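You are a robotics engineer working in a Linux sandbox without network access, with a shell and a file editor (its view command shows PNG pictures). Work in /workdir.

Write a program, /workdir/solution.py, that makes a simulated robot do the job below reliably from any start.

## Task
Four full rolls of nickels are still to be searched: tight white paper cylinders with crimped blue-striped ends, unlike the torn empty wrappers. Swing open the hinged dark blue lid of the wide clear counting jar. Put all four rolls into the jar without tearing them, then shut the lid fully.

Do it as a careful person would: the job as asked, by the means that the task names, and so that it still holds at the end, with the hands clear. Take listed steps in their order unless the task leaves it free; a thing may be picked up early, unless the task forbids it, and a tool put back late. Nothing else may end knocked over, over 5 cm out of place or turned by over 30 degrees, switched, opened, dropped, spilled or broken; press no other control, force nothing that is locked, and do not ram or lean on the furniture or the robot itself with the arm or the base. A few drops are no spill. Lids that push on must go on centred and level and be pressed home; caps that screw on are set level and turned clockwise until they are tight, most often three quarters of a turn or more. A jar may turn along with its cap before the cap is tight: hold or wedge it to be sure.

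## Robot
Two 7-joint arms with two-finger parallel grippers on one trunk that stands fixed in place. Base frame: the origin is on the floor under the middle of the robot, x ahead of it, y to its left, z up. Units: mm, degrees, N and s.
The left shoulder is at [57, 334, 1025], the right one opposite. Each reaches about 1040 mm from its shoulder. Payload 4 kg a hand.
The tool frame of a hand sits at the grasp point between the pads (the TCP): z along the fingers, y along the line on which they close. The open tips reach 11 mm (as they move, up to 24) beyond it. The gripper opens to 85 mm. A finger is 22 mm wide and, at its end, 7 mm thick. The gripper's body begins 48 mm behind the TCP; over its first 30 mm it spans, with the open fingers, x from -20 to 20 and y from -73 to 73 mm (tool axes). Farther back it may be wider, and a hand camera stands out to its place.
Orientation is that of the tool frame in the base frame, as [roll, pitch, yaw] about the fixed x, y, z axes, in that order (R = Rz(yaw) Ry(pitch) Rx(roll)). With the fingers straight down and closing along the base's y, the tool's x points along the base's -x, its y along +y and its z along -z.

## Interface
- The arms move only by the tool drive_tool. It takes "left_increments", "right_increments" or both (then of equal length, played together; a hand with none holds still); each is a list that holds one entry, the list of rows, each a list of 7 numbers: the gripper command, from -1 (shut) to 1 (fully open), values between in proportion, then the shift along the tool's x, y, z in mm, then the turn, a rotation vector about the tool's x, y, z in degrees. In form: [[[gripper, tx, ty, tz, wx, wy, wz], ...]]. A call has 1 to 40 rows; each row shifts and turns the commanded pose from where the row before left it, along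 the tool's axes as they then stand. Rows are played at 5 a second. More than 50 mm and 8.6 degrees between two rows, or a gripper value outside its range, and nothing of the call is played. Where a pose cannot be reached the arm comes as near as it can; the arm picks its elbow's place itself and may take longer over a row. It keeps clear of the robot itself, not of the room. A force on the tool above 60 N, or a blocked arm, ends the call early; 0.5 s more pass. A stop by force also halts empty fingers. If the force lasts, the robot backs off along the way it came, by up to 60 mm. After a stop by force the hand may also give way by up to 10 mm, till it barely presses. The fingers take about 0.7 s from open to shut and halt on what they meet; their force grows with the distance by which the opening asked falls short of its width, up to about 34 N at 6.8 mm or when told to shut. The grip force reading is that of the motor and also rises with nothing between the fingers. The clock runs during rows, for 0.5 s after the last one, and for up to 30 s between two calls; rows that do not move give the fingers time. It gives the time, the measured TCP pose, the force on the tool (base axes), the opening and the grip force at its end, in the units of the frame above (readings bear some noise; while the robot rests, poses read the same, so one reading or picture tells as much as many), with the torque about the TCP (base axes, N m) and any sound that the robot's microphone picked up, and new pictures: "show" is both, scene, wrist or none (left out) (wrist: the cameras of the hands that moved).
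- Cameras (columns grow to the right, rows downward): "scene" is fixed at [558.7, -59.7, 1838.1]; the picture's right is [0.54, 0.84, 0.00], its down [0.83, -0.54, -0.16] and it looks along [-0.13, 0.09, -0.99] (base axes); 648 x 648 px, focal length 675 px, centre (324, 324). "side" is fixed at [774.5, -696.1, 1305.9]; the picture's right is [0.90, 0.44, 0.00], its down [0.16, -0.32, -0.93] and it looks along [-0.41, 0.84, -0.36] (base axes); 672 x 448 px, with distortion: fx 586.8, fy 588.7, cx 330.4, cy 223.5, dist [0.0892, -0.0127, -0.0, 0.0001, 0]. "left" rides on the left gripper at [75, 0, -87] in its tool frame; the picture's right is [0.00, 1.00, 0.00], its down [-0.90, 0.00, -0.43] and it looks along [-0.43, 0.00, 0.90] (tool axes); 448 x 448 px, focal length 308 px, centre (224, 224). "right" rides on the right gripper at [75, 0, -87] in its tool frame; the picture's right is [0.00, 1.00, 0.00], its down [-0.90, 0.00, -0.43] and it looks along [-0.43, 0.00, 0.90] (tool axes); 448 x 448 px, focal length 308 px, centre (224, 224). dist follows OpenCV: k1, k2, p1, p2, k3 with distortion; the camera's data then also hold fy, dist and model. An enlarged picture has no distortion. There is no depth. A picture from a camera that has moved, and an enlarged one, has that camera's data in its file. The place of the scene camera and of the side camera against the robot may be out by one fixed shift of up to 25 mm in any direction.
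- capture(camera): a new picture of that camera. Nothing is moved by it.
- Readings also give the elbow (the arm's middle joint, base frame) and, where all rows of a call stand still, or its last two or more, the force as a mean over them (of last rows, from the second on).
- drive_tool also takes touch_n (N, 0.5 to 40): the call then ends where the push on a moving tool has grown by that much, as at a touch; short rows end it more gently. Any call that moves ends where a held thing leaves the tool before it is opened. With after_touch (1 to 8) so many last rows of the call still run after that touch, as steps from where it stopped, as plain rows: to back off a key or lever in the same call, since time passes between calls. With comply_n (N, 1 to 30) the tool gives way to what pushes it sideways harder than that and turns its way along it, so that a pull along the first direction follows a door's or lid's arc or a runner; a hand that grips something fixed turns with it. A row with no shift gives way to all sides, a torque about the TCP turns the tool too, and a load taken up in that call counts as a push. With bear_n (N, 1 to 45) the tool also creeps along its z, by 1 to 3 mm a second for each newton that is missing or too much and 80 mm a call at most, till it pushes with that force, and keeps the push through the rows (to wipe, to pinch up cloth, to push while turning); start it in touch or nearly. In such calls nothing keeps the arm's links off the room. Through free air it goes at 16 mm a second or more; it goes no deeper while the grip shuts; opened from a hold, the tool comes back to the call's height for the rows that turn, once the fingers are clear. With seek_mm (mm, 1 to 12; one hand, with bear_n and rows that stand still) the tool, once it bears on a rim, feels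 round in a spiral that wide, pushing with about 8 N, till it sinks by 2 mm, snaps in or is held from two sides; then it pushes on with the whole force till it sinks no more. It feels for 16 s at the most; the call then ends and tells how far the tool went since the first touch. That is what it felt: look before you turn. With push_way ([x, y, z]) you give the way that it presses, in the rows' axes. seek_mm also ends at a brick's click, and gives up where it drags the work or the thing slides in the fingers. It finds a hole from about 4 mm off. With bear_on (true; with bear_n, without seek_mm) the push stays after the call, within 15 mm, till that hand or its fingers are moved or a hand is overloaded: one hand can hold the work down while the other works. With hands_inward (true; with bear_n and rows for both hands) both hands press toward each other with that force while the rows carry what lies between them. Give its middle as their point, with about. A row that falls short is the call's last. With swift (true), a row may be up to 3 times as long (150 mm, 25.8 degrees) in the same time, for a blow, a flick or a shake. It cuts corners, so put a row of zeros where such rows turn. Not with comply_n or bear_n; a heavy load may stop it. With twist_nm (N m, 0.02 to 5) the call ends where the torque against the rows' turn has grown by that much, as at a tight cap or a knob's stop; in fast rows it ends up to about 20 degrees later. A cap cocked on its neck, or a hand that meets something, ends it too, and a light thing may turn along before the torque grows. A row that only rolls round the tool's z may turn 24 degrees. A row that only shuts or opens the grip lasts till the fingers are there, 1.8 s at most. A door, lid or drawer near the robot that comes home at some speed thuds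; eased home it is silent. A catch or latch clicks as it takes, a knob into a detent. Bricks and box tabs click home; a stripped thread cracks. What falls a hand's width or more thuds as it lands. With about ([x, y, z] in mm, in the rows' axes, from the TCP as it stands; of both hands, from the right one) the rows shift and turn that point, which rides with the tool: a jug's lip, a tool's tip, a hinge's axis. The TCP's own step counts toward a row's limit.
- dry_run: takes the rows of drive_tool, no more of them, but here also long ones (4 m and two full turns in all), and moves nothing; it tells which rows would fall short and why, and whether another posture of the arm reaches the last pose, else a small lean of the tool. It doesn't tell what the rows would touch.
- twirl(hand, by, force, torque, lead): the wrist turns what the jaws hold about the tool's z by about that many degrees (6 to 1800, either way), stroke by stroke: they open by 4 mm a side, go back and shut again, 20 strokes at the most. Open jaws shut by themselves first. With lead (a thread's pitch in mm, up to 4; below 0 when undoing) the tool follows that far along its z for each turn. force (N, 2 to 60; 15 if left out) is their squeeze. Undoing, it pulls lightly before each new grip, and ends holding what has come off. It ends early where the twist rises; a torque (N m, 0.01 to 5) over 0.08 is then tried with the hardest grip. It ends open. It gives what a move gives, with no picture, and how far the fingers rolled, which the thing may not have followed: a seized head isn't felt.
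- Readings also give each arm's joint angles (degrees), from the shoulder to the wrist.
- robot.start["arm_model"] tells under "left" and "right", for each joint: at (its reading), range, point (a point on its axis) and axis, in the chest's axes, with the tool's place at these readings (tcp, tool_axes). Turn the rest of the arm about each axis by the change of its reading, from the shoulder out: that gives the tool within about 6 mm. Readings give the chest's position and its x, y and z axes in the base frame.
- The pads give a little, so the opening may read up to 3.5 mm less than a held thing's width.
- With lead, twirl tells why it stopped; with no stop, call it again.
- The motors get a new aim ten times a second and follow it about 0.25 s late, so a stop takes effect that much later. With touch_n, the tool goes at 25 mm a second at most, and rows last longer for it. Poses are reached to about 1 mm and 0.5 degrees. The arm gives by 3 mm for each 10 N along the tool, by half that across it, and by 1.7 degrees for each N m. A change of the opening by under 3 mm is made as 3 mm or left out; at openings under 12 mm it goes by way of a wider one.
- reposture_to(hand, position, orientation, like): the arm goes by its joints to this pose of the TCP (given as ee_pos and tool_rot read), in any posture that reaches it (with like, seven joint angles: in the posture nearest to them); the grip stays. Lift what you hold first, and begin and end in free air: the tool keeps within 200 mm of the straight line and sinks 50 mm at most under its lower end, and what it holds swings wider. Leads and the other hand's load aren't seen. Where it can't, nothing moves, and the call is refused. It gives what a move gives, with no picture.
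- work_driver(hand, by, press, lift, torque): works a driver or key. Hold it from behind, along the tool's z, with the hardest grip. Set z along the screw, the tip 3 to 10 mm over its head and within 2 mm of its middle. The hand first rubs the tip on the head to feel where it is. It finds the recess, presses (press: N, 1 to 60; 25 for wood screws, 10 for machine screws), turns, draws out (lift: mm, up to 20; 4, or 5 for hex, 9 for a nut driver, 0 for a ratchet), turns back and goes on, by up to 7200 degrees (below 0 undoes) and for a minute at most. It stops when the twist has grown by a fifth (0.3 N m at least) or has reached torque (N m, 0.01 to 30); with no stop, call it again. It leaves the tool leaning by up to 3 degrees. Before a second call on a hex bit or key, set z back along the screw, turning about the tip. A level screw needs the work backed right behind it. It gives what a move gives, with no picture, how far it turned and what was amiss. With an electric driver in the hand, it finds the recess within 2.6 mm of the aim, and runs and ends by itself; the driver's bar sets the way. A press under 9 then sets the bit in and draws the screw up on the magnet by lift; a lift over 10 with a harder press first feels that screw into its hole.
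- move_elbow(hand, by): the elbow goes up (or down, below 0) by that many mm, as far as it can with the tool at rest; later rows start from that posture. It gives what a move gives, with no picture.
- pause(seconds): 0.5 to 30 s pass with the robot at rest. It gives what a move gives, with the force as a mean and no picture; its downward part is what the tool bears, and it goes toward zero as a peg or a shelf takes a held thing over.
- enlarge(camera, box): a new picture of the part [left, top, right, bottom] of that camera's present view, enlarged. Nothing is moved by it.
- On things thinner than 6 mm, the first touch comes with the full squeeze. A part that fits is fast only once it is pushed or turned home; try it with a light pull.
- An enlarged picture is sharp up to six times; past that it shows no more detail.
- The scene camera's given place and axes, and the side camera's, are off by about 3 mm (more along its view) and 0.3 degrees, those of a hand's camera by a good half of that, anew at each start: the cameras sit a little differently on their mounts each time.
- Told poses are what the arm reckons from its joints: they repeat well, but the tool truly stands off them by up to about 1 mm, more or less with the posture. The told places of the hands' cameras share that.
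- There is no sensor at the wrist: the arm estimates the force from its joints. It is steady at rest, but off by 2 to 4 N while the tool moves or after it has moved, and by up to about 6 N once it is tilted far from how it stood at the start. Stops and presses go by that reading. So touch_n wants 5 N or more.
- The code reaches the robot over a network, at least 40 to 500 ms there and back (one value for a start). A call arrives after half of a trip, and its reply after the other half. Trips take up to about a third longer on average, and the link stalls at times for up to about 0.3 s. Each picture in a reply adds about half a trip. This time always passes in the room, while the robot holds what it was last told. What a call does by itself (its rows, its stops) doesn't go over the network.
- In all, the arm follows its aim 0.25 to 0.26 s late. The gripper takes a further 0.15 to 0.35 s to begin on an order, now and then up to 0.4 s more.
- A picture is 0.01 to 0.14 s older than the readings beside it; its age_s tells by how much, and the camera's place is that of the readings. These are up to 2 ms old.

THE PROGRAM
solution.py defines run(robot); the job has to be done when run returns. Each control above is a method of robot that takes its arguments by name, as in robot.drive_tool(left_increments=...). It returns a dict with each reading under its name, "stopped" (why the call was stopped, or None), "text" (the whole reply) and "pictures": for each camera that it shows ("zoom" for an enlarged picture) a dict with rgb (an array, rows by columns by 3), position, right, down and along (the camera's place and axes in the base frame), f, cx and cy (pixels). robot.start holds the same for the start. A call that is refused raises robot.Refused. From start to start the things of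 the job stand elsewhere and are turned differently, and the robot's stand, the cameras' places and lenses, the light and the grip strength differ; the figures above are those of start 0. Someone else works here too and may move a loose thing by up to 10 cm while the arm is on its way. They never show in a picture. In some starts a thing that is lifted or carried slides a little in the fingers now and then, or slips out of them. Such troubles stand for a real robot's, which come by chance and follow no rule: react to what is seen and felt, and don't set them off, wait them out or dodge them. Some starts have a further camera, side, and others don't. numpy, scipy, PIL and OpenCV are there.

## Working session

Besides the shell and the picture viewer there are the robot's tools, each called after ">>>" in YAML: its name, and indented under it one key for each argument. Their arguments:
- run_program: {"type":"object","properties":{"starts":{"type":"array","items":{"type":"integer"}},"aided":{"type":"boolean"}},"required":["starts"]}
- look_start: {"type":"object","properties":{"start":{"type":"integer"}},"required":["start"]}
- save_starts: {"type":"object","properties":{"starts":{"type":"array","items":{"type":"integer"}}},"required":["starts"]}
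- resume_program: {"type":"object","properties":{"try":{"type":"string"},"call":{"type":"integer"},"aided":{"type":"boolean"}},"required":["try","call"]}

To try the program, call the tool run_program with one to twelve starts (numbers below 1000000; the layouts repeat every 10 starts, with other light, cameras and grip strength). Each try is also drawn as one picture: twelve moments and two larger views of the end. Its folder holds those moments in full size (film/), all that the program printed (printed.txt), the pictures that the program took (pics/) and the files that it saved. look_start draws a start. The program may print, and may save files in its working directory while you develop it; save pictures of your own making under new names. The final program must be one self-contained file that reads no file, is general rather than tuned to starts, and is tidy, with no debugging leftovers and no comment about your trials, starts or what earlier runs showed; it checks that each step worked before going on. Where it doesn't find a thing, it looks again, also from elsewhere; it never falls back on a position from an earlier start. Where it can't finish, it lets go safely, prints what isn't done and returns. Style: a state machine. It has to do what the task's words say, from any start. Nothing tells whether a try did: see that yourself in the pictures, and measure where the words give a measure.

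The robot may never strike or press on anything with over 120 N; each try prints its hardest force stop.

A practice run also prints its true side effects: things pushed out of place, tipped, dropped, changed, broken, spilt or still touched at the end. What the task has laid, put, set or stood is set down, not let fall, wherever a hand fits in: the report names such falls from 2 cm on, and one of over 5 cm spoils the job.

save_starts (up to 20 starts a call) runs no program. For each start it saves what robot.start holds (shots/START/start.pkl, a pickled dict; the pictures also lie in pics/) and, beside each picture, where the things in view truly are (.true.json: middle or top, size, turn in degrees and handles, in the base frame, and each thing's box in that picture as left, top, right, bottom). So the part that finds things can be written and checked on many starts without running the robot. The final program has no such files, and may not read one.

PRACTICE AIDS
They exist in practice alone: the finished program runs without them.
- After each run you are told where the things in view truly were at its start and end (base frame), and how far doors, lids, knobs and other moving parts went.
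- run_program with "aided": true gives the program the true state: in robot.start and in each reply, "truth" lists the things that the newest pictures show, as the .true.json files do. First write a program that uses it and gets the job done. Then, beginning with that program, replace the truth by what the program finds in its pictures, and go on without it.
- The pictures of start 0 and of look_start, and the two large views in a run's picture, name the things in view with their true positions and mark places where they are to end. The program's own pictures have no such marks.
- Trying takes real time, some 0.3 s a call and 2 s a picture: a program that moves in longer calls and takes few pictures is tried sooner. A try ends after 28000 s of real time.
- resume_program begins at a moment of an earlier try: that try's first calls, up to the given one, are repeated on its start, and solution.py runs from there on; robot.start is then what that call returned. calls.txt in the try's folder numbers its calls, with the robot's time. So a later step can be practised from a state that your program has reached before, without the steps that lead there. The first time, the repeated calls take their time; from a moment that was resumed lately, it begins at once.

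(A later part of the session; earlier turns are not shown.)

View /workdir/v/z.png

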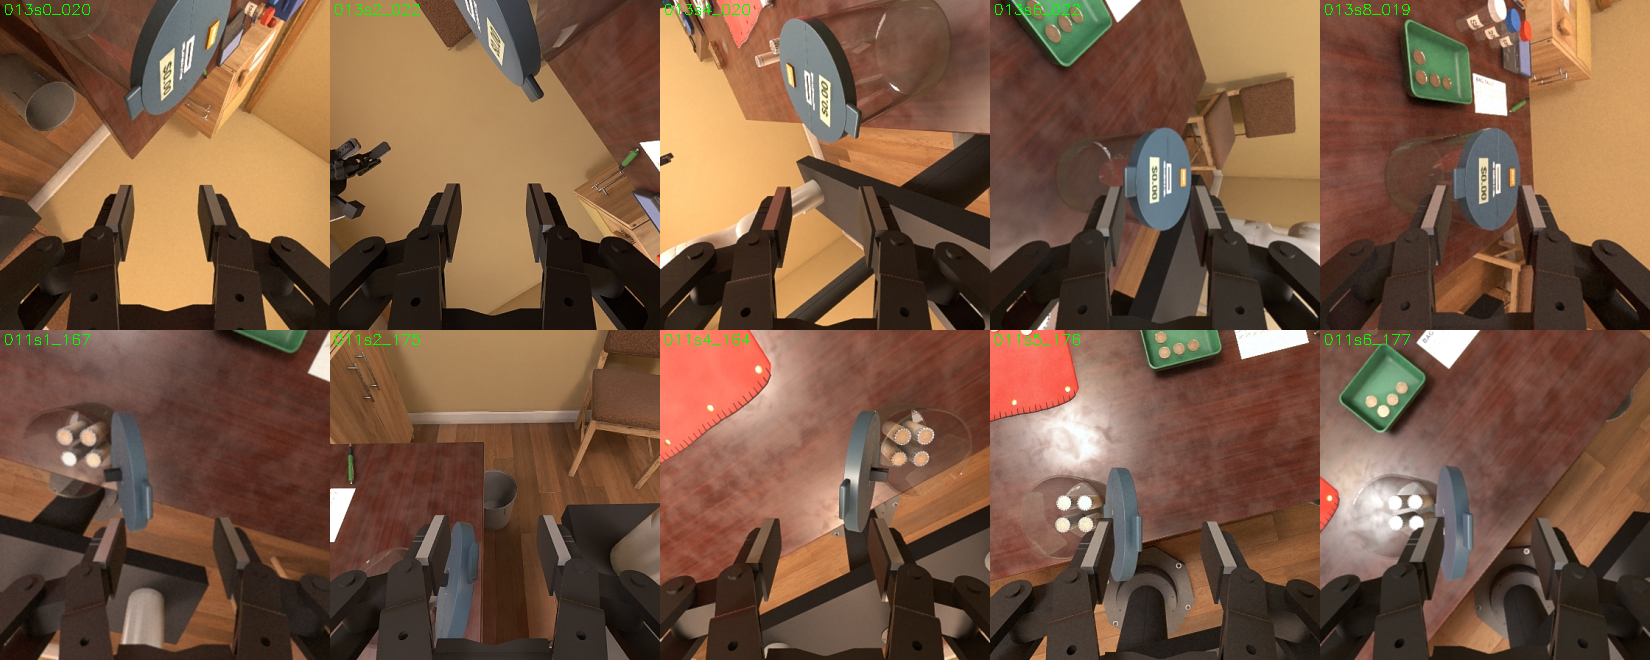

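```bash
cd /workdir && wc -l src/*.py && cat src/a_geometry.py src/c_view.py
```

```text
  232 src/a_geometry.py
  370 src/b_planning.py
   26 src/c_view.py
   86 src/d_hand.py
  254 src/e_job.py
   17 src/z_swingdbg.py
   55 src/z_truth.py
 1040 total
"""Open the counting jar, stand the four nickel rolls in it and shut it again.

The job is a state machine (class Job). Things are found coarsely with the
fixed cameras and measured with a hand's camera just before they are touched.
The lid is swung with its tab caught loosely between the fingers. The hand is
wider than the jar, so each roll goes in upright, held by its upper end; a roll
that lies down is first stood up on the table.

Units are mm and degrees, in the base frame. A pose is six numbers: the TCP's
place, the lean of the hand (the wrist's tilt toward x and toward y) and its
spin (the heading of the hand's camera).
"""
import itertools
from dataclasses import dataclass, replace

import cv2
import numpy as np
from scipy import ndimage, optimize
from scipy.spatial import ConvexHull
from scipy.spatial.transform import Rotation

ROLL_COUNT = 4
ROLL_RADIUS = 11.5
ROLL_LENGTH = 79.0

JAR_RADIUS = 55.0
JAR_BORE = 52.0
JAR_HEIGHT = 130.0
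JAR_FLOOR = 4.0

# The lid is measured from its hinge: along the lid, across it, and up from it.
HINGE_OFFSET = 58.5
HINGE_HEIGHT = 133.0
LID_RADIUS = 57.0
LID_UNDERSIDE = -3.0
LID_TOP = 9.0
LID_OPEN = 110.0
TAB_END = 128.5
TAB_HALF_WIDTH = 14.0
TAB_UNDERSIDE = 3.5
TAB_TOP = 8.5

FULL_OPENING = 85.0
GRASP_OPENINGS = (50.0, 35.0)
TAB_OPENING = 38.0
HOLD_OPENING = 15.0
RELEASE_OPENING = 28.0
END_DEPTH = 14.5
SLOT_OFFSET = 23.0
HOVER = 95.0

# A hand's camera in the tool's axes, and a line of sight that passes well clear of the fingers.
CAMERA_PLACE = np.array([75.0, 0.0, -87.0])
CAMERA_SIGHT = np.array([-0.14, 0.0, 0.99])
UP = np.array([0.0, 0.0, 1.0])


# ---------------------------------------------------------------- geometry

def length(vectors):
    return np.linalg.norm(vectors, axis=-1)


def unit(vectors):
    return vectors / np.maximum(length(vectors), 1e-9)[..., None]


def dot(first, second):
    return np.sum(first * second, axis=-1)


def sin(degrees):
    return np.sin(np.radians(degrees))


def cos(degrees):
    return np.cos(np.radians(degrees))


def wrap(degrees):
    return (degrees + 180.0) % 360.0 - 180.0


def direction(heading):
    """The level unit vector, or vectors, with this heading."""
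    return np.stack([cos(heading), sin(heading), np.zeros_like(heading, float)], -1)


def heading_of(vector):
    return np.degrees(np.arctan2(vector[..., 1], vector[..., 0]))


def apart(first, second):
    """The level distance between places."""
    return length(np.asarray(first)[..., :2] - np.asarray(second)[..., :2])


def axes_of(poses):
    """The tool's axes, as matrix columns, at a pose or at each of many."""
    poses = np.asarray(poses, float)
    flat = poses.reshape(-1, 6)
    x = direction(flat[:, 5])
    z = np.broadcast_to(-UP, x.shape)
    lean = Rotation.from_rotvec(np.c_[-flat[:, 4], flat[:, 3], 0 * flat[:, 3]], degrees=True)
    axes = lean.as_matrix() @ np.stack([x, np.cross(z, x), z], -1)
    return axes.reshape(poses.shape[:-1] + (3, 3))


def pose_of(place, axes):
    back = -axes[:, 2]
    lean = unit(back[:2]) * np.degrees(np.arccos(np.clip(back[2], -1, 1)))
    upright = Rotation.from_rotvec([lean[1], -lean[0], 0], degrees=True).apply(axes[:, 0].copy())
    return np.r_[place, lean, heading_of(upright)]


def shifted(poses, shift):
    moved = np.array(poses, float)
    moved[..., :3] += shift
    return moved


def backed_off(poses, distance):
    return shifted(poses, -distance * axes_of(poses)[..., 2])


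def unwound(poses):
    """The same poses without jumps of a whole turn in their spin."""
    poses = np.array(poses, float)
    poses[:, 5] = np.unwrap(poses[:, 5], period=360.0)
    return poses


def in_steps(waypoints, step, turn, eased=False):
    """Poses along straight legs, at most `step` mm and `turn` degrees apart."""
    poses = [np.asarray(waypoints[0], float)]
    for first, second in zip(waypoints[:-1], waypoints[1:]):
        leg = np.asarray(second) - first
        size = max(length(leg[:3]) / step, (length(leg[3:5]) + abs(leg[5])) / turn)
        if size < 1e-3:
            continue
        shares = np.ones(int(np.ceil(size)))
        if eased:
            shares = np.r_[0.2, 0.6, shares[1:], 0.6, 0.2] if size > 1 else np.array([0.6, 0.4])
        poses.extend(first + np.outer(np.cumsum(shares) / shares.sum(), leg))
    return np.array(poses)


def box_distance(*excesses):
    """Signed distance to a box or cylinder, from the excess over each half size."""
    outside = np.sqrt(sum(np.maximum(excess, 0) ** 2 for excess in excesses))
    return outside + np.minimum(np.maximum.reduce(excesses), 0)


@dataclass(eq=False)
class Jar:
    foot: np.ndarray
    heading: float
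    lid: float

    @property
    def front(self):
        """The level direction from the hinge to the shut lid's tab."""
        return direction(self.heading)

    @property
    def across(self):
        return direction(self.heading + 90.0)

    @property
    def rim(self):
        return self.foot + JAR_HEIGHT * UP

    @property
    def hinge(self):
        return self.foot - HINGE_OFFSET * self.front + HINGE_HEIGHT * UP

    def swung(self, angle):
        """Rows: along, across and up from a lid that stands at this angle."""
        return np.array([cos(angle) * self.front + sin(angle) * UP, self.across,
                         cos(angle) * UP - sin(angle) * self.front])

    def on_lid(self, points):
        return self.hinge + np.asarray(points) @ self.swung(self.lid)

    def wall_distance(self, points):
        radius = apart(points, self.foot)
        return box_distance(np.maximum(radius - JAR_RADIUS, JAR_BORE - radius),
                            points[..., 2] - self.rim[2])

    def lid_distance(self, points):
        along, across, up = np.moveaxis((points - self.hinge) @ self.swung(self.lid).T, -1, 0)
        middle = along - HINGE_OFFSET
        disc = box_distance(np.hypot(middle, across) - LID_RADIUS, abs(up - 3.5) - 6.5)
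        tab = box_distance(abs(middle - 3.5) - 66.5, abs(across) - 16.0, abs(up - 4.0) - 6.0)
        counter = box_distance(abs(middle) - 6.0, abs(across) - 14.0, abs(up + 8.0) - 10.0)
        return np.minimum.reduce([disc, tab, counter])

    def distance(self, points):
        body = box_distance(apart(points, self.foot) - JAR_RADIUS, points[..., 2] - self.rim[2])
        return np.minimum(body, self.lid_distance(points))


@dataclass(eq=False)
class Roll:
    middle: np.ndarray
    axis: np.ndarray

    @property
    def stands(self):
        return abs(self.axis[2]) > 0.7

    @property
    def top(self):
        return self.middle + UP * (ROLL_LENGTH / 2 if self.stands else ROLL_RADIUS)

    def distance(self, points):
        offset = points - self.middle
        along = offset @ self.axis
        radius = np.sqrt(np.maximum(dot(offset, offset) - along ** 2, 0))
        return box_distance(radius - ROLL_RADIUS, abs(along) - ROLL_LENGTH / 2)

    def surface(self):
        rings = Rotation.align_vectors(self.axis, UP)[0].apply(
            ROLL_RADIUS * direction(np.arange(0.0, 360.0, 45.0)))
        spine = np.outer(np.linspace(-0.5, 0.5, 6) * ROLL_LENGTH, self.axis)
        return (self.middle + spine[:, None] + rings).reshape(-1, 3)


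def standing_roll(foot):
    return Roll(np.asarray(foot, float) + UP * ROLL_LENGTH / 2, UP)


# ---------------------------------------------------------------- pictures

class View:
    """A picture with its camera."""

    def __init__(self, picture):
        self.rgb = np.asarray(picture["rgb"], np.float32)
        self.place = np.array(picture["position"], float)
        self.axes = np.array([picture["right"], picture["down"], picture["along"]], float)
        self.focal = picture["f"]
        self.centre = np.array([picture["cx"], picture["cy"]], float)
        self.size = np.array(self.rgb.shape[1::-1])

    def pixels(self, points):
        seen = (points - self.place) @ self.axes.T
        return self.centre + self.focal * seen[..., :2] / np.maximum(seen[..., 2:], 1.0)

    def scale(self, point):
        """Pixels to the millimetre at a place."""
        return self.focal / max((point - self.place) @ self.axes[2], 1.0)

    def on_level(self, pixels, height):
        rays = (np.asarray(pixels) - self.centre) / self.focal @ self.axes[:2] + self.axes[2]
        return self.place + rays * (height - self.place[2]) / np.minimum(rays[..., 2:], -1e-3)
```

```bash
cd /workdir && cat src/b_planning.py
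```

```text
# ---------------------------------------------------------------- the robot's shape and reach

def finger_reach(opening):
    """How far the fingertips stand out beyond the TCP at this opening."""
    return np.sqrt(57.15 ** 2 - (opening / 2 - 4.9) ** 2) - 32.5


def hand_surface(opening):
    """Points on the hand and the wrist, in the tool's axes."""
    tip, pad = finger_reach(opening), opening / 2
    knuckle = (np.interp(opening, [23, 85], [65, 73]), np.interp(opening, [23, 85], [-70, -85]))
    pad_outline = [(pad, tip - 38), (pad, tip), (pad + 6.5, tip), (pad + 13.5, tip - 7),
                   (pad + 13.5, tip - 37)]
    link_outline = [(pad + 13.5, tip - 38), (pad + 27, tip - 44), (pad + 32, tip - 50), knuckle,
                    (knuckle[0] - 6, knuckle[1] - 10)]
    strut_outline = [(pad + 13, tip - 42), (20, -85)]
    points = []
    for outline, half_width, spacing in ((pad_outline, 11, 9), (link_outline, 14, 9),
                                         (strut_outline, 20, 16)):
        for first, second in zip(outline[:-1], outline[1:]):
            count = int(np.ceil(length(np.subtract(second, first)) / spacing))
            for y, z in np.linspace(first, second, count, endpoint=False):
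                points += [(x, side * y, z) for x in (-half_width, half_width) for side in (-1, 1)]
    for xs, ys, zs in (((-54,), (-16, 0, 16), (-82, -102, -122)),
                       ((62, 85, 96), (-15, 15), (-80, -100)),
                       ((50, 77), (-45, 0, 45), (-132, -160)),
                       ((-20, 20), (0,), (-48,))):
        points += itertools.product(xs, ys, zs)
    ring = direction(np.arange(0.0, 360.0, 36.0))
    for z in range(-90, -370, -30):
        points += list(ring * (39 if z > -200 else 48) + z * UP)
    return np.array(points, float)


def placed(points, poses):
    """Points given in the tool's axes, in the base frame at each pose."""
    poses = np.asarray(poses)
    return poses[..., None, :3] + points @ np.swapaxes(axes_of(poses), -1, -2)


def clearance(points, poses, obstacles):
    """For each pose, the least distance from these points of the tool to any obstacle."""
    cloud = placed(points, poses)
    return np.min([distance(cloud).min(-1) for distance in obstacles], 0)


class Arm:
    """One arm's reach, reckoned with its elbow straight up."""

    def __init__(self, name, start):
        model = start["arm_model"][name]
        points = np.array(model["point"] + [model["tcp"]]) @ np.array(start["chest axes"])
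        points += start["chest position"]
        self.name = name
        self.shoulder = np.r_[points[0, :2], points[1, 2]]
        self.trunk = np.array(start["chest position"])
        self.upper = length(points[3] - points[1])
        self.fore = length(points[5] - points[3])
        self.hand = length(points[7] - points[5])
        self.sense = np.sign(model["axis"][0][2])
        self.outward = np.sign(self.shoulder[1])
        self.rest = np.r_[self.shoulder + [310, 200 * self.outward, 130], 0, 0, 0]

    def joints(self, poses):
        """The wrist's place and the seven joint angles at these poses."""
        axes = axes_of(poses)
        tool = axes[..., 2]
        wrist = np.asarray(poses)[..., :3] - self.hand * tool
        span, line = length(wrist - self.shoulder), unit(wrist - self.shoulder)

        def corner(side, other):
            cosine = (span ** 2 + side ** 2 - other ** 2) / (2 * span * side)
            return np.degrees(np.arccos(np.clip(cosine, -1, 1)))

        def twist(first, second, about):
            return np.degrees(np.arctan2(dot(np.cross(first, second), about), dot(first, second)))

        raised, dropped = corner(self.upper, self.fore), corner(self.fore, self.upper)
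        level = unit(np.cross(UP, line))
        forearm = cos(dropped)[..., None] * line - sin(dropped)[..., None] * np.cross(line, level)
        bend = unit(np.cross(forearm, tool))
        return wrist, np.stack([
            self.sense * heading_of(line), np.degrees(np.arccos(line[..., 2])) - raised, 0 * span,
            raised + dropped, -self.sense * twist(level, bend, forearm), twist(forearm, tool, bend),
            -self.sense * twist(np.cross(tool, bend), axes[..., 0], tool)], -1)

    def strain(self, poses):
        """0 for an easy pose, 1 near a limit, infinite where the arm should not go."""
        wrist, joints = self.joints(poses)
        joints = abs(joints)
        spare = self.upper + self.fore - length(wrist - self.shoulder)
        measures = ((spare, 50, 8), (joints[..., 3], 120, 139), (joints[..., 4], 90, 150),
                    (joints[..., 5], 98, 114), (joints[..., 5], 40, 16), (joints[..., 6], 125, 166),
                    (apart(wrist, self.trunk), 300, 220), (apart(wrist, self.shoulder), 240, 150))
        shares = np.array([np.maximum((value - easy) / (limit - easy), 0)
                           for value, easy, limit in measures])
        return np.where(shares.max(0) > 1, np.inf, np.sum(shares ** 2, 0))


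def crowding(gap, wanted, least):
    """A cost that grows as a gap falls short of what is wanted; infinite below the least."""
    return np.where(gap < least, np.inf, (np.maximum(wanted - gap, 0) / (wanted - least)) ** 2)


def effort(waypoints):
    legs = np.diff(waypoints, axis=0)
    return np.sum(length(legs[:, :3]) + 2.0 * length(legs[:, 3:5]) + 0.7 * abs(legs[:, 5]))


def plan_route(arm, start, goal, points, obstacles, margin=22.0):
    """The shortest of a family of arches from pose to pose that is free and in reach."""
    margin = min(margin, clearance(points, [start, goal], obstacles).min() - 3.0)
    toward_shoulder = unit((arm.shoulder - (start + goal)[:3] / 2)[:2])
    detours = [np.zeros(3)] + [size * direction(heading) for size in (90.0, 180.0)
                               for heading in range(0, 360, 45)]
    nearest = wrap(goal[5] - start[5])
    routes = []
    for spin in (nearest, nearest - np.copysign(360.0, nearest)):
        end = np.r_[goal[:5], start[5] + spin]
        routes.append(np.array([start, end]))
        for rise, steep, detour, lean in itertools.product(
                (0, 50, 110, 190), (0.0, 0.5, 1.0), detours, (None, 0.0, 25.0)):
            height = max(start[2], end[2]) + rise
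            middle = shifted((start + end) / 2, detour)
            middle[2] = height
            if lean is not None:
                middle[3:5] = lean * toward_shoulder
            routes.append(np.array([start, shifted(start, steep * (height - start[2]) * UP), middle,
                                    shifted(end, steep * (height - end[2]) * UP), end]))
    allowed = min(arm.strain(start), 3.0) + 0.3
    best, best_cost = None, np.inf
    for route in sorted(routes, key=effort):
        if effort(route) >= best_cost:
            break
        poses = in_steps(route, 20.0, 8.0)[1:]
        if not len(poses):
            return route
        strain = arm.strain(poses)
        if np.isinf(arm.strain(start)):
            strain = strain[min(np.argmax(np.isfinite(strain)), 6):]
        cost = effort(route) + 250.0 * max(strain.max() - max(allowed, strain[-1] + 0.3), 0)
        if (cost < best_cost and clearance(points, poses[::4], obstacles).min() >= margin
                and clearance(points, poses, obstacles).min() >= margin):
            best, best_cost = route, cost
    return best


# ---------------------------------------------------------------- swinging the lid

@dataclass
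class Swing:
    """A way to swing the lid with its edge caught loosely between the fingers.

    One pad lies under the tab like a ramp, `ramp` degrees from level, and steepens
    to `last` as the lid rises. The hand may lie over toward the hinge's line by
    `skew`, which eases to `last_skew`. `side` tells which finger is the lower one.
    """
    arm: Arm
    ramp: float
    last: float
    skew: float
    last_skew: float
    side: int

    def pose(self, jar, angle, depth, opening, gap=0.0, behind=0.0):
        """The pose at which the tab of a lid at this angle is `depth` inside the fingers.

        The lower pad is `gap` off the lid; with `behind` at 1 the upper pad bears the lid instead.
        """
        slope = np.interp(angle, [self.ramp - 10, LID_OPEN], [self.ramp, self.last])
        skew = np.interp(angle, [45, LID_OPEN], [self.skew, self.last_skew])
        outward, across, normal = jar.swung(slope)
        edge, inner = HINGE_OFFSET + LID_RADIUS, TAB_END - depth
        lid = replace(jar, lid=angle)
        under = [(TAB_END, 0, TAB_UNDERSIDE)]
        if inner < edge - 2:
            under += [(edge, 0, LID_UNDERSIDE), (inner if slope < angle else edge, 0, LID_UNDERSIDE)]
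        elif slope < angle:
            under += [(inner, 0, TAB_UNDERSIDE)]
        under = lid.on_lid(under)
        lower = (under @ normal).min()
        upper = lid.on_lid((TAB_END, 0, TAB_TOP)) @ normal
        face = lower + behind * (upper - opening - lower) - gap
        corner = under[0] + (face - under[0] @ normal) * normal - depth * outward
        back = cos(skew) * outward + sin(skew) * across
        tip = corner - np.clip(skew / 30, -1, 1) * 11 * (cos(skew) * across - sin(skew) * outward)
        y = self.side * normal
        return pose_of(tip + normal * opening / 2 + back * finger_reach(opening),
                       np.column_stack([np.cross(back, y), y, -back]))

    def rising(self, jar):
        """Poses and openings that open the lid and lay it against its stop.

        The pad draws outward all the way up: dragging inward, it would tip the light jar.
        """
        angles = np.r_[0.0:6.0:2.0, 6.0:84.0:3.0, 84.0:110.1:2.0]
        depths = np.interp(angles, [0, 75, 96, 106], [14.5, 9, 9.5, 12])
        openings = np.interp(angles, [10, 60, 92, 102], [TAB_OPENING, 20, 20, 30])
        behind = np.interp(angles, [90, 98], [0, 1])
        return np.array([self.pose(jar, angle, depth, opening, behind=share) for angle, depth, opening, share
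                         in zip(angles, depths, openings, behind)]), openings

    def falling(self, jar):
        """Poses and openings that take the lid off its stop and ease it shut."""
        angles = np.r_[108.0:22.0:-3.5, 22.0:6.0:-2.0, 6.0:-0.1:-1.0]
        depths = np.interp(angles, [12, 35, 60], [12.5, 12.5, 25])
        openings = np.interp(angles, [10, 45], [TAB_OPENING, 25])
        return np.array([self.pose(jar, *row) for row in zip(angles, depths, openings)]), openings

    def at_tab(self, jar):
        """From free air to just under the shut lid's tab."""
        under = self.pose(jar, 0.0, 14.5, TAB_OPENING, gap=5.0)
        outward = jar.swung(self.ramp)[0]
        return np.array([backed_off(shifted(under, 45 * outward + 20 * UP), 30),
                         shifted(under, 30 * outward), under])

    def at_edge(self, jar):
        """From free air to astride the open lid's edge."""
        astride = self.pose(jar, LID_OPEN, 25.0, 25.0, gap=3.0)
        return np.array([shifted(astride, 60 * jar.swung(LID_OPEN)[0]), astride])


def plan_swings(arms, jar, obstacles):
    """Ways to swing the lid with their costs, the easiest first."""
    options = []
    points = hand_surface(TAB_OPENING)
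    for arm, ramp, last, skew, keep, side in itertools.product(
            arms, (35, 40, 45, 55), (90, 105), (0, -25, 25, -45, 45, -60, 60, -75, 75), (0, 1), (-1, 1)):
        if keep and not skew:
            continue
        swing = Swing(arm, ramp, last, skew, skew * keep, side)
        entry = swing.at_tab(jar)
        if np.isinf(arm.strain(entry).max()):
            continue
        arc = [swing.pose(jar, angle, 14.5, 25.0) for angle in range(0, 111, 10)]
        poses = np.vstack([entry, arc, swing.at_edge(jar)[::-1]])
        cost = (arm.strain(poses).max() + crowding(clearance(points, poses[:7], obstacles).min(), 25, 10)
                + (skew / 80) ** 2 + (1 - keep) * abs(skew) / 60 + ((ramp - 35) / 14) ** 2)
        if np.isfinite(cost):
            options.append((cost, swing))
    return sorted(options, key=lambda option: option[0])


# ---------------------------------------------------------------- moving the rolls

def grip_on(lean, depth):
    """A held roll, in the tool's axes: the fingertips meet its axis `depth` from its upper end."""
    axis = np.array([sin(lean), 0.0, -cos(lean)])
    return Roll(UP * finger_reach(2 * ROLL_RADIUS) - (ROLL_LENGTH / 2 - depth) * axis, axis)


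END_GRIPS = [grip_on(lean, END_DEPTH) for lean in (15, -15)]
SIDE_GRIPS = [grip_on(lean, depth) for lean, depth in
              ((-45, 45), (-55, 38), (-32, 45), (-45, 24), (-58, 22), (65, 36), (78, 26))]


def upright_poses(held, middle):
    """Poses, all the way round, that hold this roll upright with its middle at this place."""
    axes = Rotation.align_vectors(UP, held.axis)[0].as_matrix()
    pose = pose_of(-axes @ held.middle, axes)
    spins = np.arange(0.0, 360.0, 15.0)
    turns = Rotation.from_rotvec(np.outer(spins, UP), degrees=True)
    return np.c_[middle + turns.apply(pose[:3]), turns.apply(np.r_[pose[3:5], 0])[:, :2],
                 pose[5] + spins]


def grasp_poses(held, roll):
    """Poses at which the fingers would get this hold on a roll."""
    if roll.stands:
        return upright_poses(held, roll.middle)
    poses = []
    for sense in (1, -1):
        axes = Rotation.align_vectors([sense * roll.axis, UP], [held.axis, -UP],
                                      weights=[np.inf, 1])[0].as_matrix()
        poses.append(pose_of(roll.middle + UP - axes @ held.middle, axes))
    return np.array(poses)


def free_slots(jar, inside):
    """In each quarter of the jar, the best place for one more upright roll, and its cost."""
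    grid = np.array([(x, y, 0.0) for x in range(-27, 28) for y in range(-27, 28)])
    grid = grid[length(grid) < 27]
    for quarter in (45.0, 135.0, 225.0, 315.0):
        miss = length(grid - SLOT_OFFSET * direction(jar.heading + quarter))
        places = jar.foot + grid + UP * (JAR_FLOOR + ROLL_LENGTH / 2)
        cost = np.where(miss < 17, (miss / 7) ** 2, np.inf)
        for roll in inside:
            if roll.stands:
                cost = cost + 3 * crowding(roll.distance(places) - ROLL_RADIUS, 8.0, 1.0)
        if np.isfinite(cost.min()):
            yield places[cost.argmin()], cost.min()


def plan_deposit(arm, held, jar, inside, shunned=()):
    """The cost and pose at which to let an upright roll go, as deep in the jar as the hand fits."""
    points = hand_surface(RELEASE_OPENING)
    best = (np.inf, None)
    for place, slot_cost in free_slots(jar, inside):
        slot_cost += 4 * sum(apart(place, other) < ROLL_RADIUS for other in shunned)
        poses = upright_poses(held, place)
        fingertips = placed(UP[None] * finger_reach(2 * ROLL_RADIUS), poses[0])[0]
        for depth in (45, 43, 41, 37, 30):
            rise = max(jar.rim[2] - depth - fingertips[2], 0.0)
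            path = shifted(np.repeat(poses[:, None], 4, 1), np.outer(rise + np.array([0, 25, 60, 130]), UP))
            cost = (slot_cost + 0.12 * rise + 0.3 * max(rise - 19, 0) + arm.strain(path).max(1)
                    + 2 * crowding(clearance(points, path[:, 0], [jar.wall_distance]), 6.0, 1.5)
                    + 2 * crowding(clearance(points, path, [jar.lid_distance]).min(1), 10.0, 2.0))
            for roll in inside:
                cost = cost + crowding(clearance(points, path[:, 0], [roll.distance]), 2.0, 0.0)
            if cost.min() < best[0]:
                best = (cost.min(), path[cost.argmin(), 0])
    return best


def approach_costs(arm, poses, opening, obstacles, table):
    """The cost of coming in to each of these poses along the fingers."""
    points = hand_surface(opening)
    path = np.stack([backed_off(poses, distance) for distance in (0, 30, 60, HOVER)], 1)
    height = placed(points[points[:, 2] < -20], poses)[..., 2].min(-1) - table
    return (arm.strain(path).max(1) + crowding(height, 35.0, 10.0)
            + 3 * crowding(clearance(points, path, obstacles).min(1), 18.0, 1.0))


def plan_standing(arm, held, spots, obstacles, table):
    """The cost and pose at which to stand a roll, held by its side, on one of these spots."""
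    best = (np.inf, None)
    for spot in spots:
        poses = upright_poses(held, standing_roll(spot).middle)
        cost = (approach_costs(arm, poses, GRASP_OPENINGS[0], obstacles, table)
                + arm.strain(shifted(poses, 60 * UP)) + apart(poses, arm.pose) / 1500)
        if cost.min() < best[0]:
            best = (cost.min(), poses[cost.argmin()])
    return best


@dataclass
class Grasp:
    arm: Arm
    held: Roll
    pose: np.ndarray
    opening: float
    cost: float


def plan_grasp(arm, held, roll, obstacles, table):
    """The easiest way for this arm to get this hold on a roll."""
    poses = grasp_poses(held, roll)
    turning = abs(wrap(poses[:, 5] - arm.pose[5])) / 600
    options = []
    for rank, opening in enumerate(GRASP_OPENINGS):
        cost = approach_costs(arm, poses, opening, obstacles, table) + turning + 0.5 * rank
        options.append(Grasp(arm, held, poses[cost.argmin()], opening, cost.min()))
    return min(options, key=lambda grasp: grasp.cost)


def plan_looks(arm, target, distance):
    """Poses from which the hand's camera sees a place from above, the easiest first."""
    options = []
    for spin, lean, bearing in itertools.product(range(0, 360, 30), (0, 12, 24), range(0, 360, 60)):
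        if lean or not bearing:
            options.append(np.r_[0, 0, 0, lean * direction(bearing)[:2], spin])
    poses = np.array(options)
    axes = axes_of(poses)
    sight = axes @ CAMERA_SIGHT
    poses[:, :3] = target - distance * sight - axes @ CAMERA_PLACE
    cost = (arm.strain(poses) + (length(sight[:, :2]) / sin(20)) ** 2
            + abs(wrap(poses[:, 5] - arm.pose[5])) / 200 + length(poses[:, :3] - arm.pose[:3]) / 600)
    return [(cost[index], poses[index]) for index in np.argsort(cost) if np.isfinite(cost[index])]
```

```bash
cd /workdir && cat src/d_hand.py src/e_job.py
```

```text
# ---------------------------------------------------------------- driving a hand

class Setback(Exception):
    """A step did not work; the message says what was seen or felt."""


class Hand(Arm):
    """An arm with its gripper: what it reads and how it is moved."""

    def __init__(self, robot, name):
        super().__init__(name, robot.start)
        self.robot = robot
        self.opening = FULL_OPENING
        self.held = None
        self.read(robot.start)

    def read(self, reply):
        axes = Rotation.from_euler("xyz", reply[f"{self.name}_tool_rot"], degrees=True).as_matrix()
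        self.pose = pose_of(np.array(reply[f"{self.name}_ee_pos"]), axes)
        self.width = reply[f"{self.name}_grip_width"]
        self.force = np.array(reply[f"{self.name}_ft_force"])
        self.stopped = reply.get("stopped")

    @property
    def holds(self):
        return self.opening == HOLD_OPENING and abs(self.width - 2 * ROLL_RADIUS) < 4.5

    @property
    def surface(self):
        points = hand_surface(max(self.opening, self.width))
        return points if self.held is None else np.vstack([points, self.held.surface()])

    def carried(self):
        """The held roll in the base frame."""
        axes = axes_of(self.pose)
        return Roll(self.pose[:3] + axes @ self.held.middle, axes @ self.held.axis)

    def misses(self, pose, slack=4.0):
        turn = Rotation.from_matrix(axes_of(self.pose).T @ axes_of(pose)).magnitude()
        return length(self.pose[:3] - pose[:3]) > slack or np.degrees(turn) > slack

    def follow(self, poses, openings=None, **options):
        """Drive through these poses, one to a row. Tells whether it ran to the end."""
        openings = np.broadcast_to(self.opening if openings is None else openings, len(poses))
        poses = np.vstack([self.pose, poses])
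        axes = axes_of(poses)
        inverse = np.swapaxes(axes[:-1], 1, 2)
        rows = np.c_[np.clip(2 * openings / FULL_OPENING - 1, -1, 1),
                     (inverse @ np.diff(poses[:, :3], axis=0)[..., None])[..., 0],
                     Rotation.from_matrix(inverse @ axes[1:]).as_rotvec(degrees=True)]
        for first in range(0, len(rows), 40):
            self.opening = float(openings[:first + 40][-1])
            increments = {f"{self.name}_increments": [rows[first:first + 40].tolist()]}
            self.read(self.robot.drive_tool(**increments, **options))
            if self.stopped or self.misses(poses[1:first + 41][-1], 12.0):
                return False
        return True

    def move(self, *waypoints, step=20.0, turn=5.0, opening=None, **options):
        return self.take(unwound([self.pose, *waypoints]), step, turn, opening, **options)

    def take(self, route, step, turn, opening=None, **options):
        poses = in_steps(route, step, turn, eased=True)
        return self.follow(np.vstack([poses[1:], poses[-1]]), opening, **options)

    def settle(self, pose):
        """Take out what is left between the hand and this nearby pose."""
        if self.misses(pose, 0.7):
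            self.move(pose)
        if self.misses(pose):
            raise Setback(f"the {self.name} hand did not get where it was sent")

    def grip(self, opening):
        self.follow([self.pose] * 2, opening)

    def reposture(self, pose):
        """Go to a pose by the joints, ending with the elbow up."""
        try:
            self.read(self.robot.reposture_to(
                hand=self.name, position=pose[:3].tolist(), like=self.joints(pose)[1].tolist(),
                orientation=Rotation.from_matrix(axes_of(pose)).as_euler("xyz", degrees=True).tolist()))
        except self.robot.Refused:
            return False
        return not self.misses(pose)


# ---------------------------------------------------------------- the job

class Job:
    """The state machine. Each state is a method that returns the next one."""

    def __init__(self, robot):
        self.robot = robot
        self.hands = [Hand(robot, name) for name in ("right", "left")]
        self.hand = self.hands[0]
        self.jar = None
        self.table = None
        self.spots = []
        self.rolls = []
        self.inside = []
        self.count = 0
        self.shunned = []
        self.grasp = None
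        self.roll = None
        self.setbacks = 0

    def run(self):
        state = self.clear_view
        for _ in range(200):
            print(state.__name__)
            try:
                state = state()
            except (Setback, self.robot.Refused) as setback:
                print("  setback:", setback)
                self.setbacks += 1
                state = self.recover if self.setbacks < 6 else None
            if state is None:
                break

    # ------------------------------------------------------------ moving and looking

    def obstacles(self, but=None):
        return [self.jar.distance] + [roll.distance for roll in self.rolls if roll is not but]

    def route_to(self, hand, pose):
        floor = min(self.table + 50.0, placed(hand.surface, [hand.pose, pose])[..., 2].min() - 20.0)
        obstacles = self.obstacles() + [lambda points: points[..., 2] - floor]
        return plan_route(hand, hand.pose, pose, hand.surface, obstacles)

    def travel(self, hand, pose, opening=None):
        """Bring a hand to a pose in free air; the other hand makes room first."""
        if hand is not self.hand:
            self.park(self.hand)
            self.hand = hand
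        route = self.route_to(hand, pose)
        if route is None:
            raise Setback(f"no free way for the {hand.name} hand")
        if not hand.take(route, 40.0 if hand.held is None else 30.0, 7.0, opening):
            raise Setback(f"the {hand.name} hand was stopped: {hand.stopped}")
        hand.settle(pose)

    def park(self, hand):
        if hand.misses(hand.rest):
            self.hand = hand
            self.travel(hand, hand.rest)

    def capture(self, camera):
        return View(self.robot.capture(camera=camera)["pictures"][camera])

    def close_up(self, camera, view, place, radius):
        half = min(radius * view.scale(place), view.size.min() / 2)
        middle = np.clip(view.pixels(place), half, view.size - half)
        box = np.r_[middle - half, middle + half].round().astype(int).tolist()
        return View(self.robot.enlarge(camera=camera, box=box)["pictures"]["zoom"])

    def look_at(self, place, distance):
        """Bring the handiest camera over a place and take a picture."""
        options = [(cost + 1.5 * (hand is not self.hand), hand, pose)
                   for hand in self.hands for cost, pose in plan_looks(hand, place, distance)[:1]]
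        _, hand, pose = min(options, key=lambda option: option[0])
        self.travel(hand, pose)
        return self.capture(hand.name)

    # ------------------------------------------------------------ states

    def clear_view(self):
        for hand in self.hands:
            hand.move(shifted(hand.pose, UP * max(hand.rest[2] - hand.pose[2], 0)))
            if not hand.reposture(hand.rest):
                raise Setback(f"the {hand.name} arm did not reach its rest")
        return self.find_things

    def find_things(self):
        view = self.capture("scene")
        self.jar = spot_jar(view)
        self.table = self.jar.foot[2]
        self.rolls = spot_rolls(view, self.table)
        for roll in self.rolls:
            self.close_up("scene", view, roll.middle, 110.0)
        self.close_up("scene", view, self.jar.rim, 110.0)
        middle = np.mean([roll.middle for roll in self.rolls] + [self.jar.foot], 0)
        view = self.look_at(middle, 430.0)
        self.spots = [np.r_[roll.middle[:2], self.table] for roll in self.rolls if roll.stands]
        return self.inspect_jar

    def inspect_jar(self):
        view = self.look_at(self.jar.rim, 320.0)
        view = self.close_up(self.hand.name, view, self.jar.rim, 150.0)
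        self.jar = fit_jar(view, self.jar)
        self.inside = rolls_inside(view, self.jar)
        self.count = len(self.inside)
        return self.decide

    def decide(self):
        if self.count >= ROLL_COUNT:
            return self.shut_lid if self.jar.lid > 3 else self.finish
        if self.jar.lid < 100:
            return self.open_lid
        return self.choose_roll

    def open_lid(self):
        swing = plan_swings(self.hands, self.jar, self.obstacles()[1:] + [lambda p: p[..., 2] - self.table])[0][1]
        hand, entry = swing.arm, swing.at_tab(self.jar)
        print("  swing", hand.name, swing.ramp, swing.last, swing.skew, swing.last_skew, swing.side)
        self.travel(hand, entry[0], TAB_OPENING)
        self.capture(hand.name)
        hand.move(*entry[1:], step=10.0)
        hand.settle(entry[-1])
        hand.follow(*swing.rising(self.jar))
        hand.grip(50.0)
        hand.move(swing.at_edge(self.jar)[0])
        return self.inspect_jar

    def shut_lid(self):
        swing = plan_swings(self.hands, self.jar, self.obstacles()[1:] + [lambda p: p[..., 2] - self.table])[0][1]
        hand = swing.arm
        away, astride = swing.at_edge(self.jar)
        self.travel(hand, away, 50.0)
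        self.capture(hand.name)
        hand.move(astride, step=10.0)
        hand.settle(astride)
        poses, openings = swing.falling(self.jar)
        hand.grip(openings[0])
        hand.follow(poses, openings)
        entry = swing.at_tab(self.jar)
        hand.move(entry[2], step=1.5)
        hand.move(entry[1], entry[0])
        return self.inspect_jar

    def plan_taking(self, roll, hands):
        """The best grasp on a roll with which it can also be put where it has to go."""
        obstacles = self.obstacles(but=roll)
        spots = [spot for spot in self.spots
                 if min(distance(spot + 70 * UP) for distance in obstacles) > 45]
        options = []
        for hand in hands:
            for rank, held in enumerate((END_GRIPS if roll.stands else []) + SIDE_GRIPS):
                grasp = plan_grasp(hand, held, roll, obstacles, self.table)
                grasp.cost += 0.1 * rank + 0.7 * (hand is not self.hand)
                if options and grasp.cost > min(option.cost for option in options):
                    continue
                if held in END_GRIPS:
                    grasp.cost += plan_deposit(hand, held, self.jar, self.inside, self.shunned)[0]
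                else:
                    grasp.cost += 12 + plan_standing(hand, held, spots, obstacles, self.table)[0]
                options.append(grasp)
        return min(options, key=lambda grasp: grasp.cost)

    def choose_roll(self):
        rolls = [roll for roll in self.rolls if roll.stands] or self.rolls
        options = [(self.plan_taking(roll, self.hands), roll) for roll in rolls]
        self.grasp, self.roll = min(options, key=lambda option: option[0].cost)
        if np.isinf(self.grasp.cost):
            raise Setback("no roll can be reached")
        return self.take_roll

    def take_roll(self):
        hand, grasp = self.grasp.arm, self.grasp
        self.travel(hand, backed_off(grasp.pose, HOVER), grasp.opening)
        view = self.capture(hand.name)
        roll = fit_roll(self.close_up(hand.name, view, self.roll.middle, 80.0), self.roll)
        self.rolls.remove(self.roll)
        if roll is None:
            raise Setback("the roll is not where it was")
        if apart(roll.middle, self.roll.middle) > 15:
            self.rolls.append(roll)
            return self.choose_roll
        poses = grasp_poses(grasp.held, roll)
        pose = poses[np.argmin(abs(wrap(poses[:, 5] - grasp.pose[5])) + length(poses[:, 3:5] - grasp.pose[3:5]))]
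        hand.move(backed_off(pose, 35.0))
        if not hand.move(pose, step=5.0, touch_n=8.0):
            raise Setback("touched something on the way to the roll")
        hand.settle(pose)
        hand.grip(HOLD_OPENING)
        if not hand.holds:
            raise Setback("nothing between the fingers")
        hand.held = grasp.held
        self.capture(hand.name)
        hand.move(shifted(pose, 30.0 * UP), step=10.0)
        fit_held(self.capture(hand.name), hand)
        return self.put_in_jar if grasp.held in END_GRIPS else self.stand_up

    def stand_up(self):
        hand, obstacles = self.hand, self.obstacles()
        spots = [spot for spot in self.spots if min(distance(spot + 70 * UP) for distance in obstacles) > 45]
        _, pose = plan_standing(hand, hand.held, spots, obstacles, self.table)
        hand.move(shifted(hand.pose, 50.0 * UP))
        self.travel(hand, shifted(pose, 50.0 * UP))
        fit_held(self.capture(hand.name), hand)
        if not hand.holds:
            raise Setback("the roll slipped out")
        hand.move(shifted(pose, 10.0 * UP))
        hand.move(shifted(pose, -8.0 * UP), step=1.5, touch_n=6.0)
        print("  stood", hand.stopped, hand.force, (hand.pose - pose)[2].round(1))
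        self.rolls.append(standing_roll(np.r_[hand.carried().middle[:2], self.table]))
        hand.grip(GRASP_OPENINGS[0])
        hand.held = None
        hand.move(backed_off(hand.pose, HOVER))
        self.capture(hand.name)
        return self.choose_roll

    def put_in_jar(self):
        hand = self.hand
        _, pose = plan_deposit(hand, hand.held, self.jar, self.inside, self.shunned)
        self.travel(hand, shifted(pose, 130.0 * UP))
        if not hand.holds:
            raise Setback("the roll slipped out")
        view = self.capture(hand.name)
        fit_held(view, hand)
        jar = fit_rim(view, self.jar)
        if apart(jar.foot, self.jar.foot) > 6:
            self.jar = jar
            return self.put_in_jar
        pose = shifted(pose, jar.foot - self.jar.foot)
        hand.settle(shifted(pose, 130.0 * UP))
        hand.move(pose, step=5.0, touch_n=7.0)
        print("  lowered", hand.stopped, hand.force, (hand.pose - pose)[:3].round(1))
        fit_held(self.capture(hand.name), hand)
        hand.grip(RELEASE_OPENING)
        hand.held = None
        hand.move(shifted(hand.pose, 70.0 * UP), step=12.0)
        return self.inspect_jar

    def recover(self):
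        hand = self.hand
        hand.grip(GRASP_OPENINGS[0])
        hand.held = None
        hand.move(shifted(hand.pose, 70.0 * UP))
        self.park(hand)
        self.rolls = [roll for roll in spot_rolls(self.capture("scene"), self.table)
                      if apart(roll.middle, self.jar.foot) > JAR_RADIUS]
        return self.inspect_jar

    def finish(self):
        self.park(self.hand)
        print("All four rolls are in the jar and its lid is shut.")


def run(robot):
    Job(robot).run()
```

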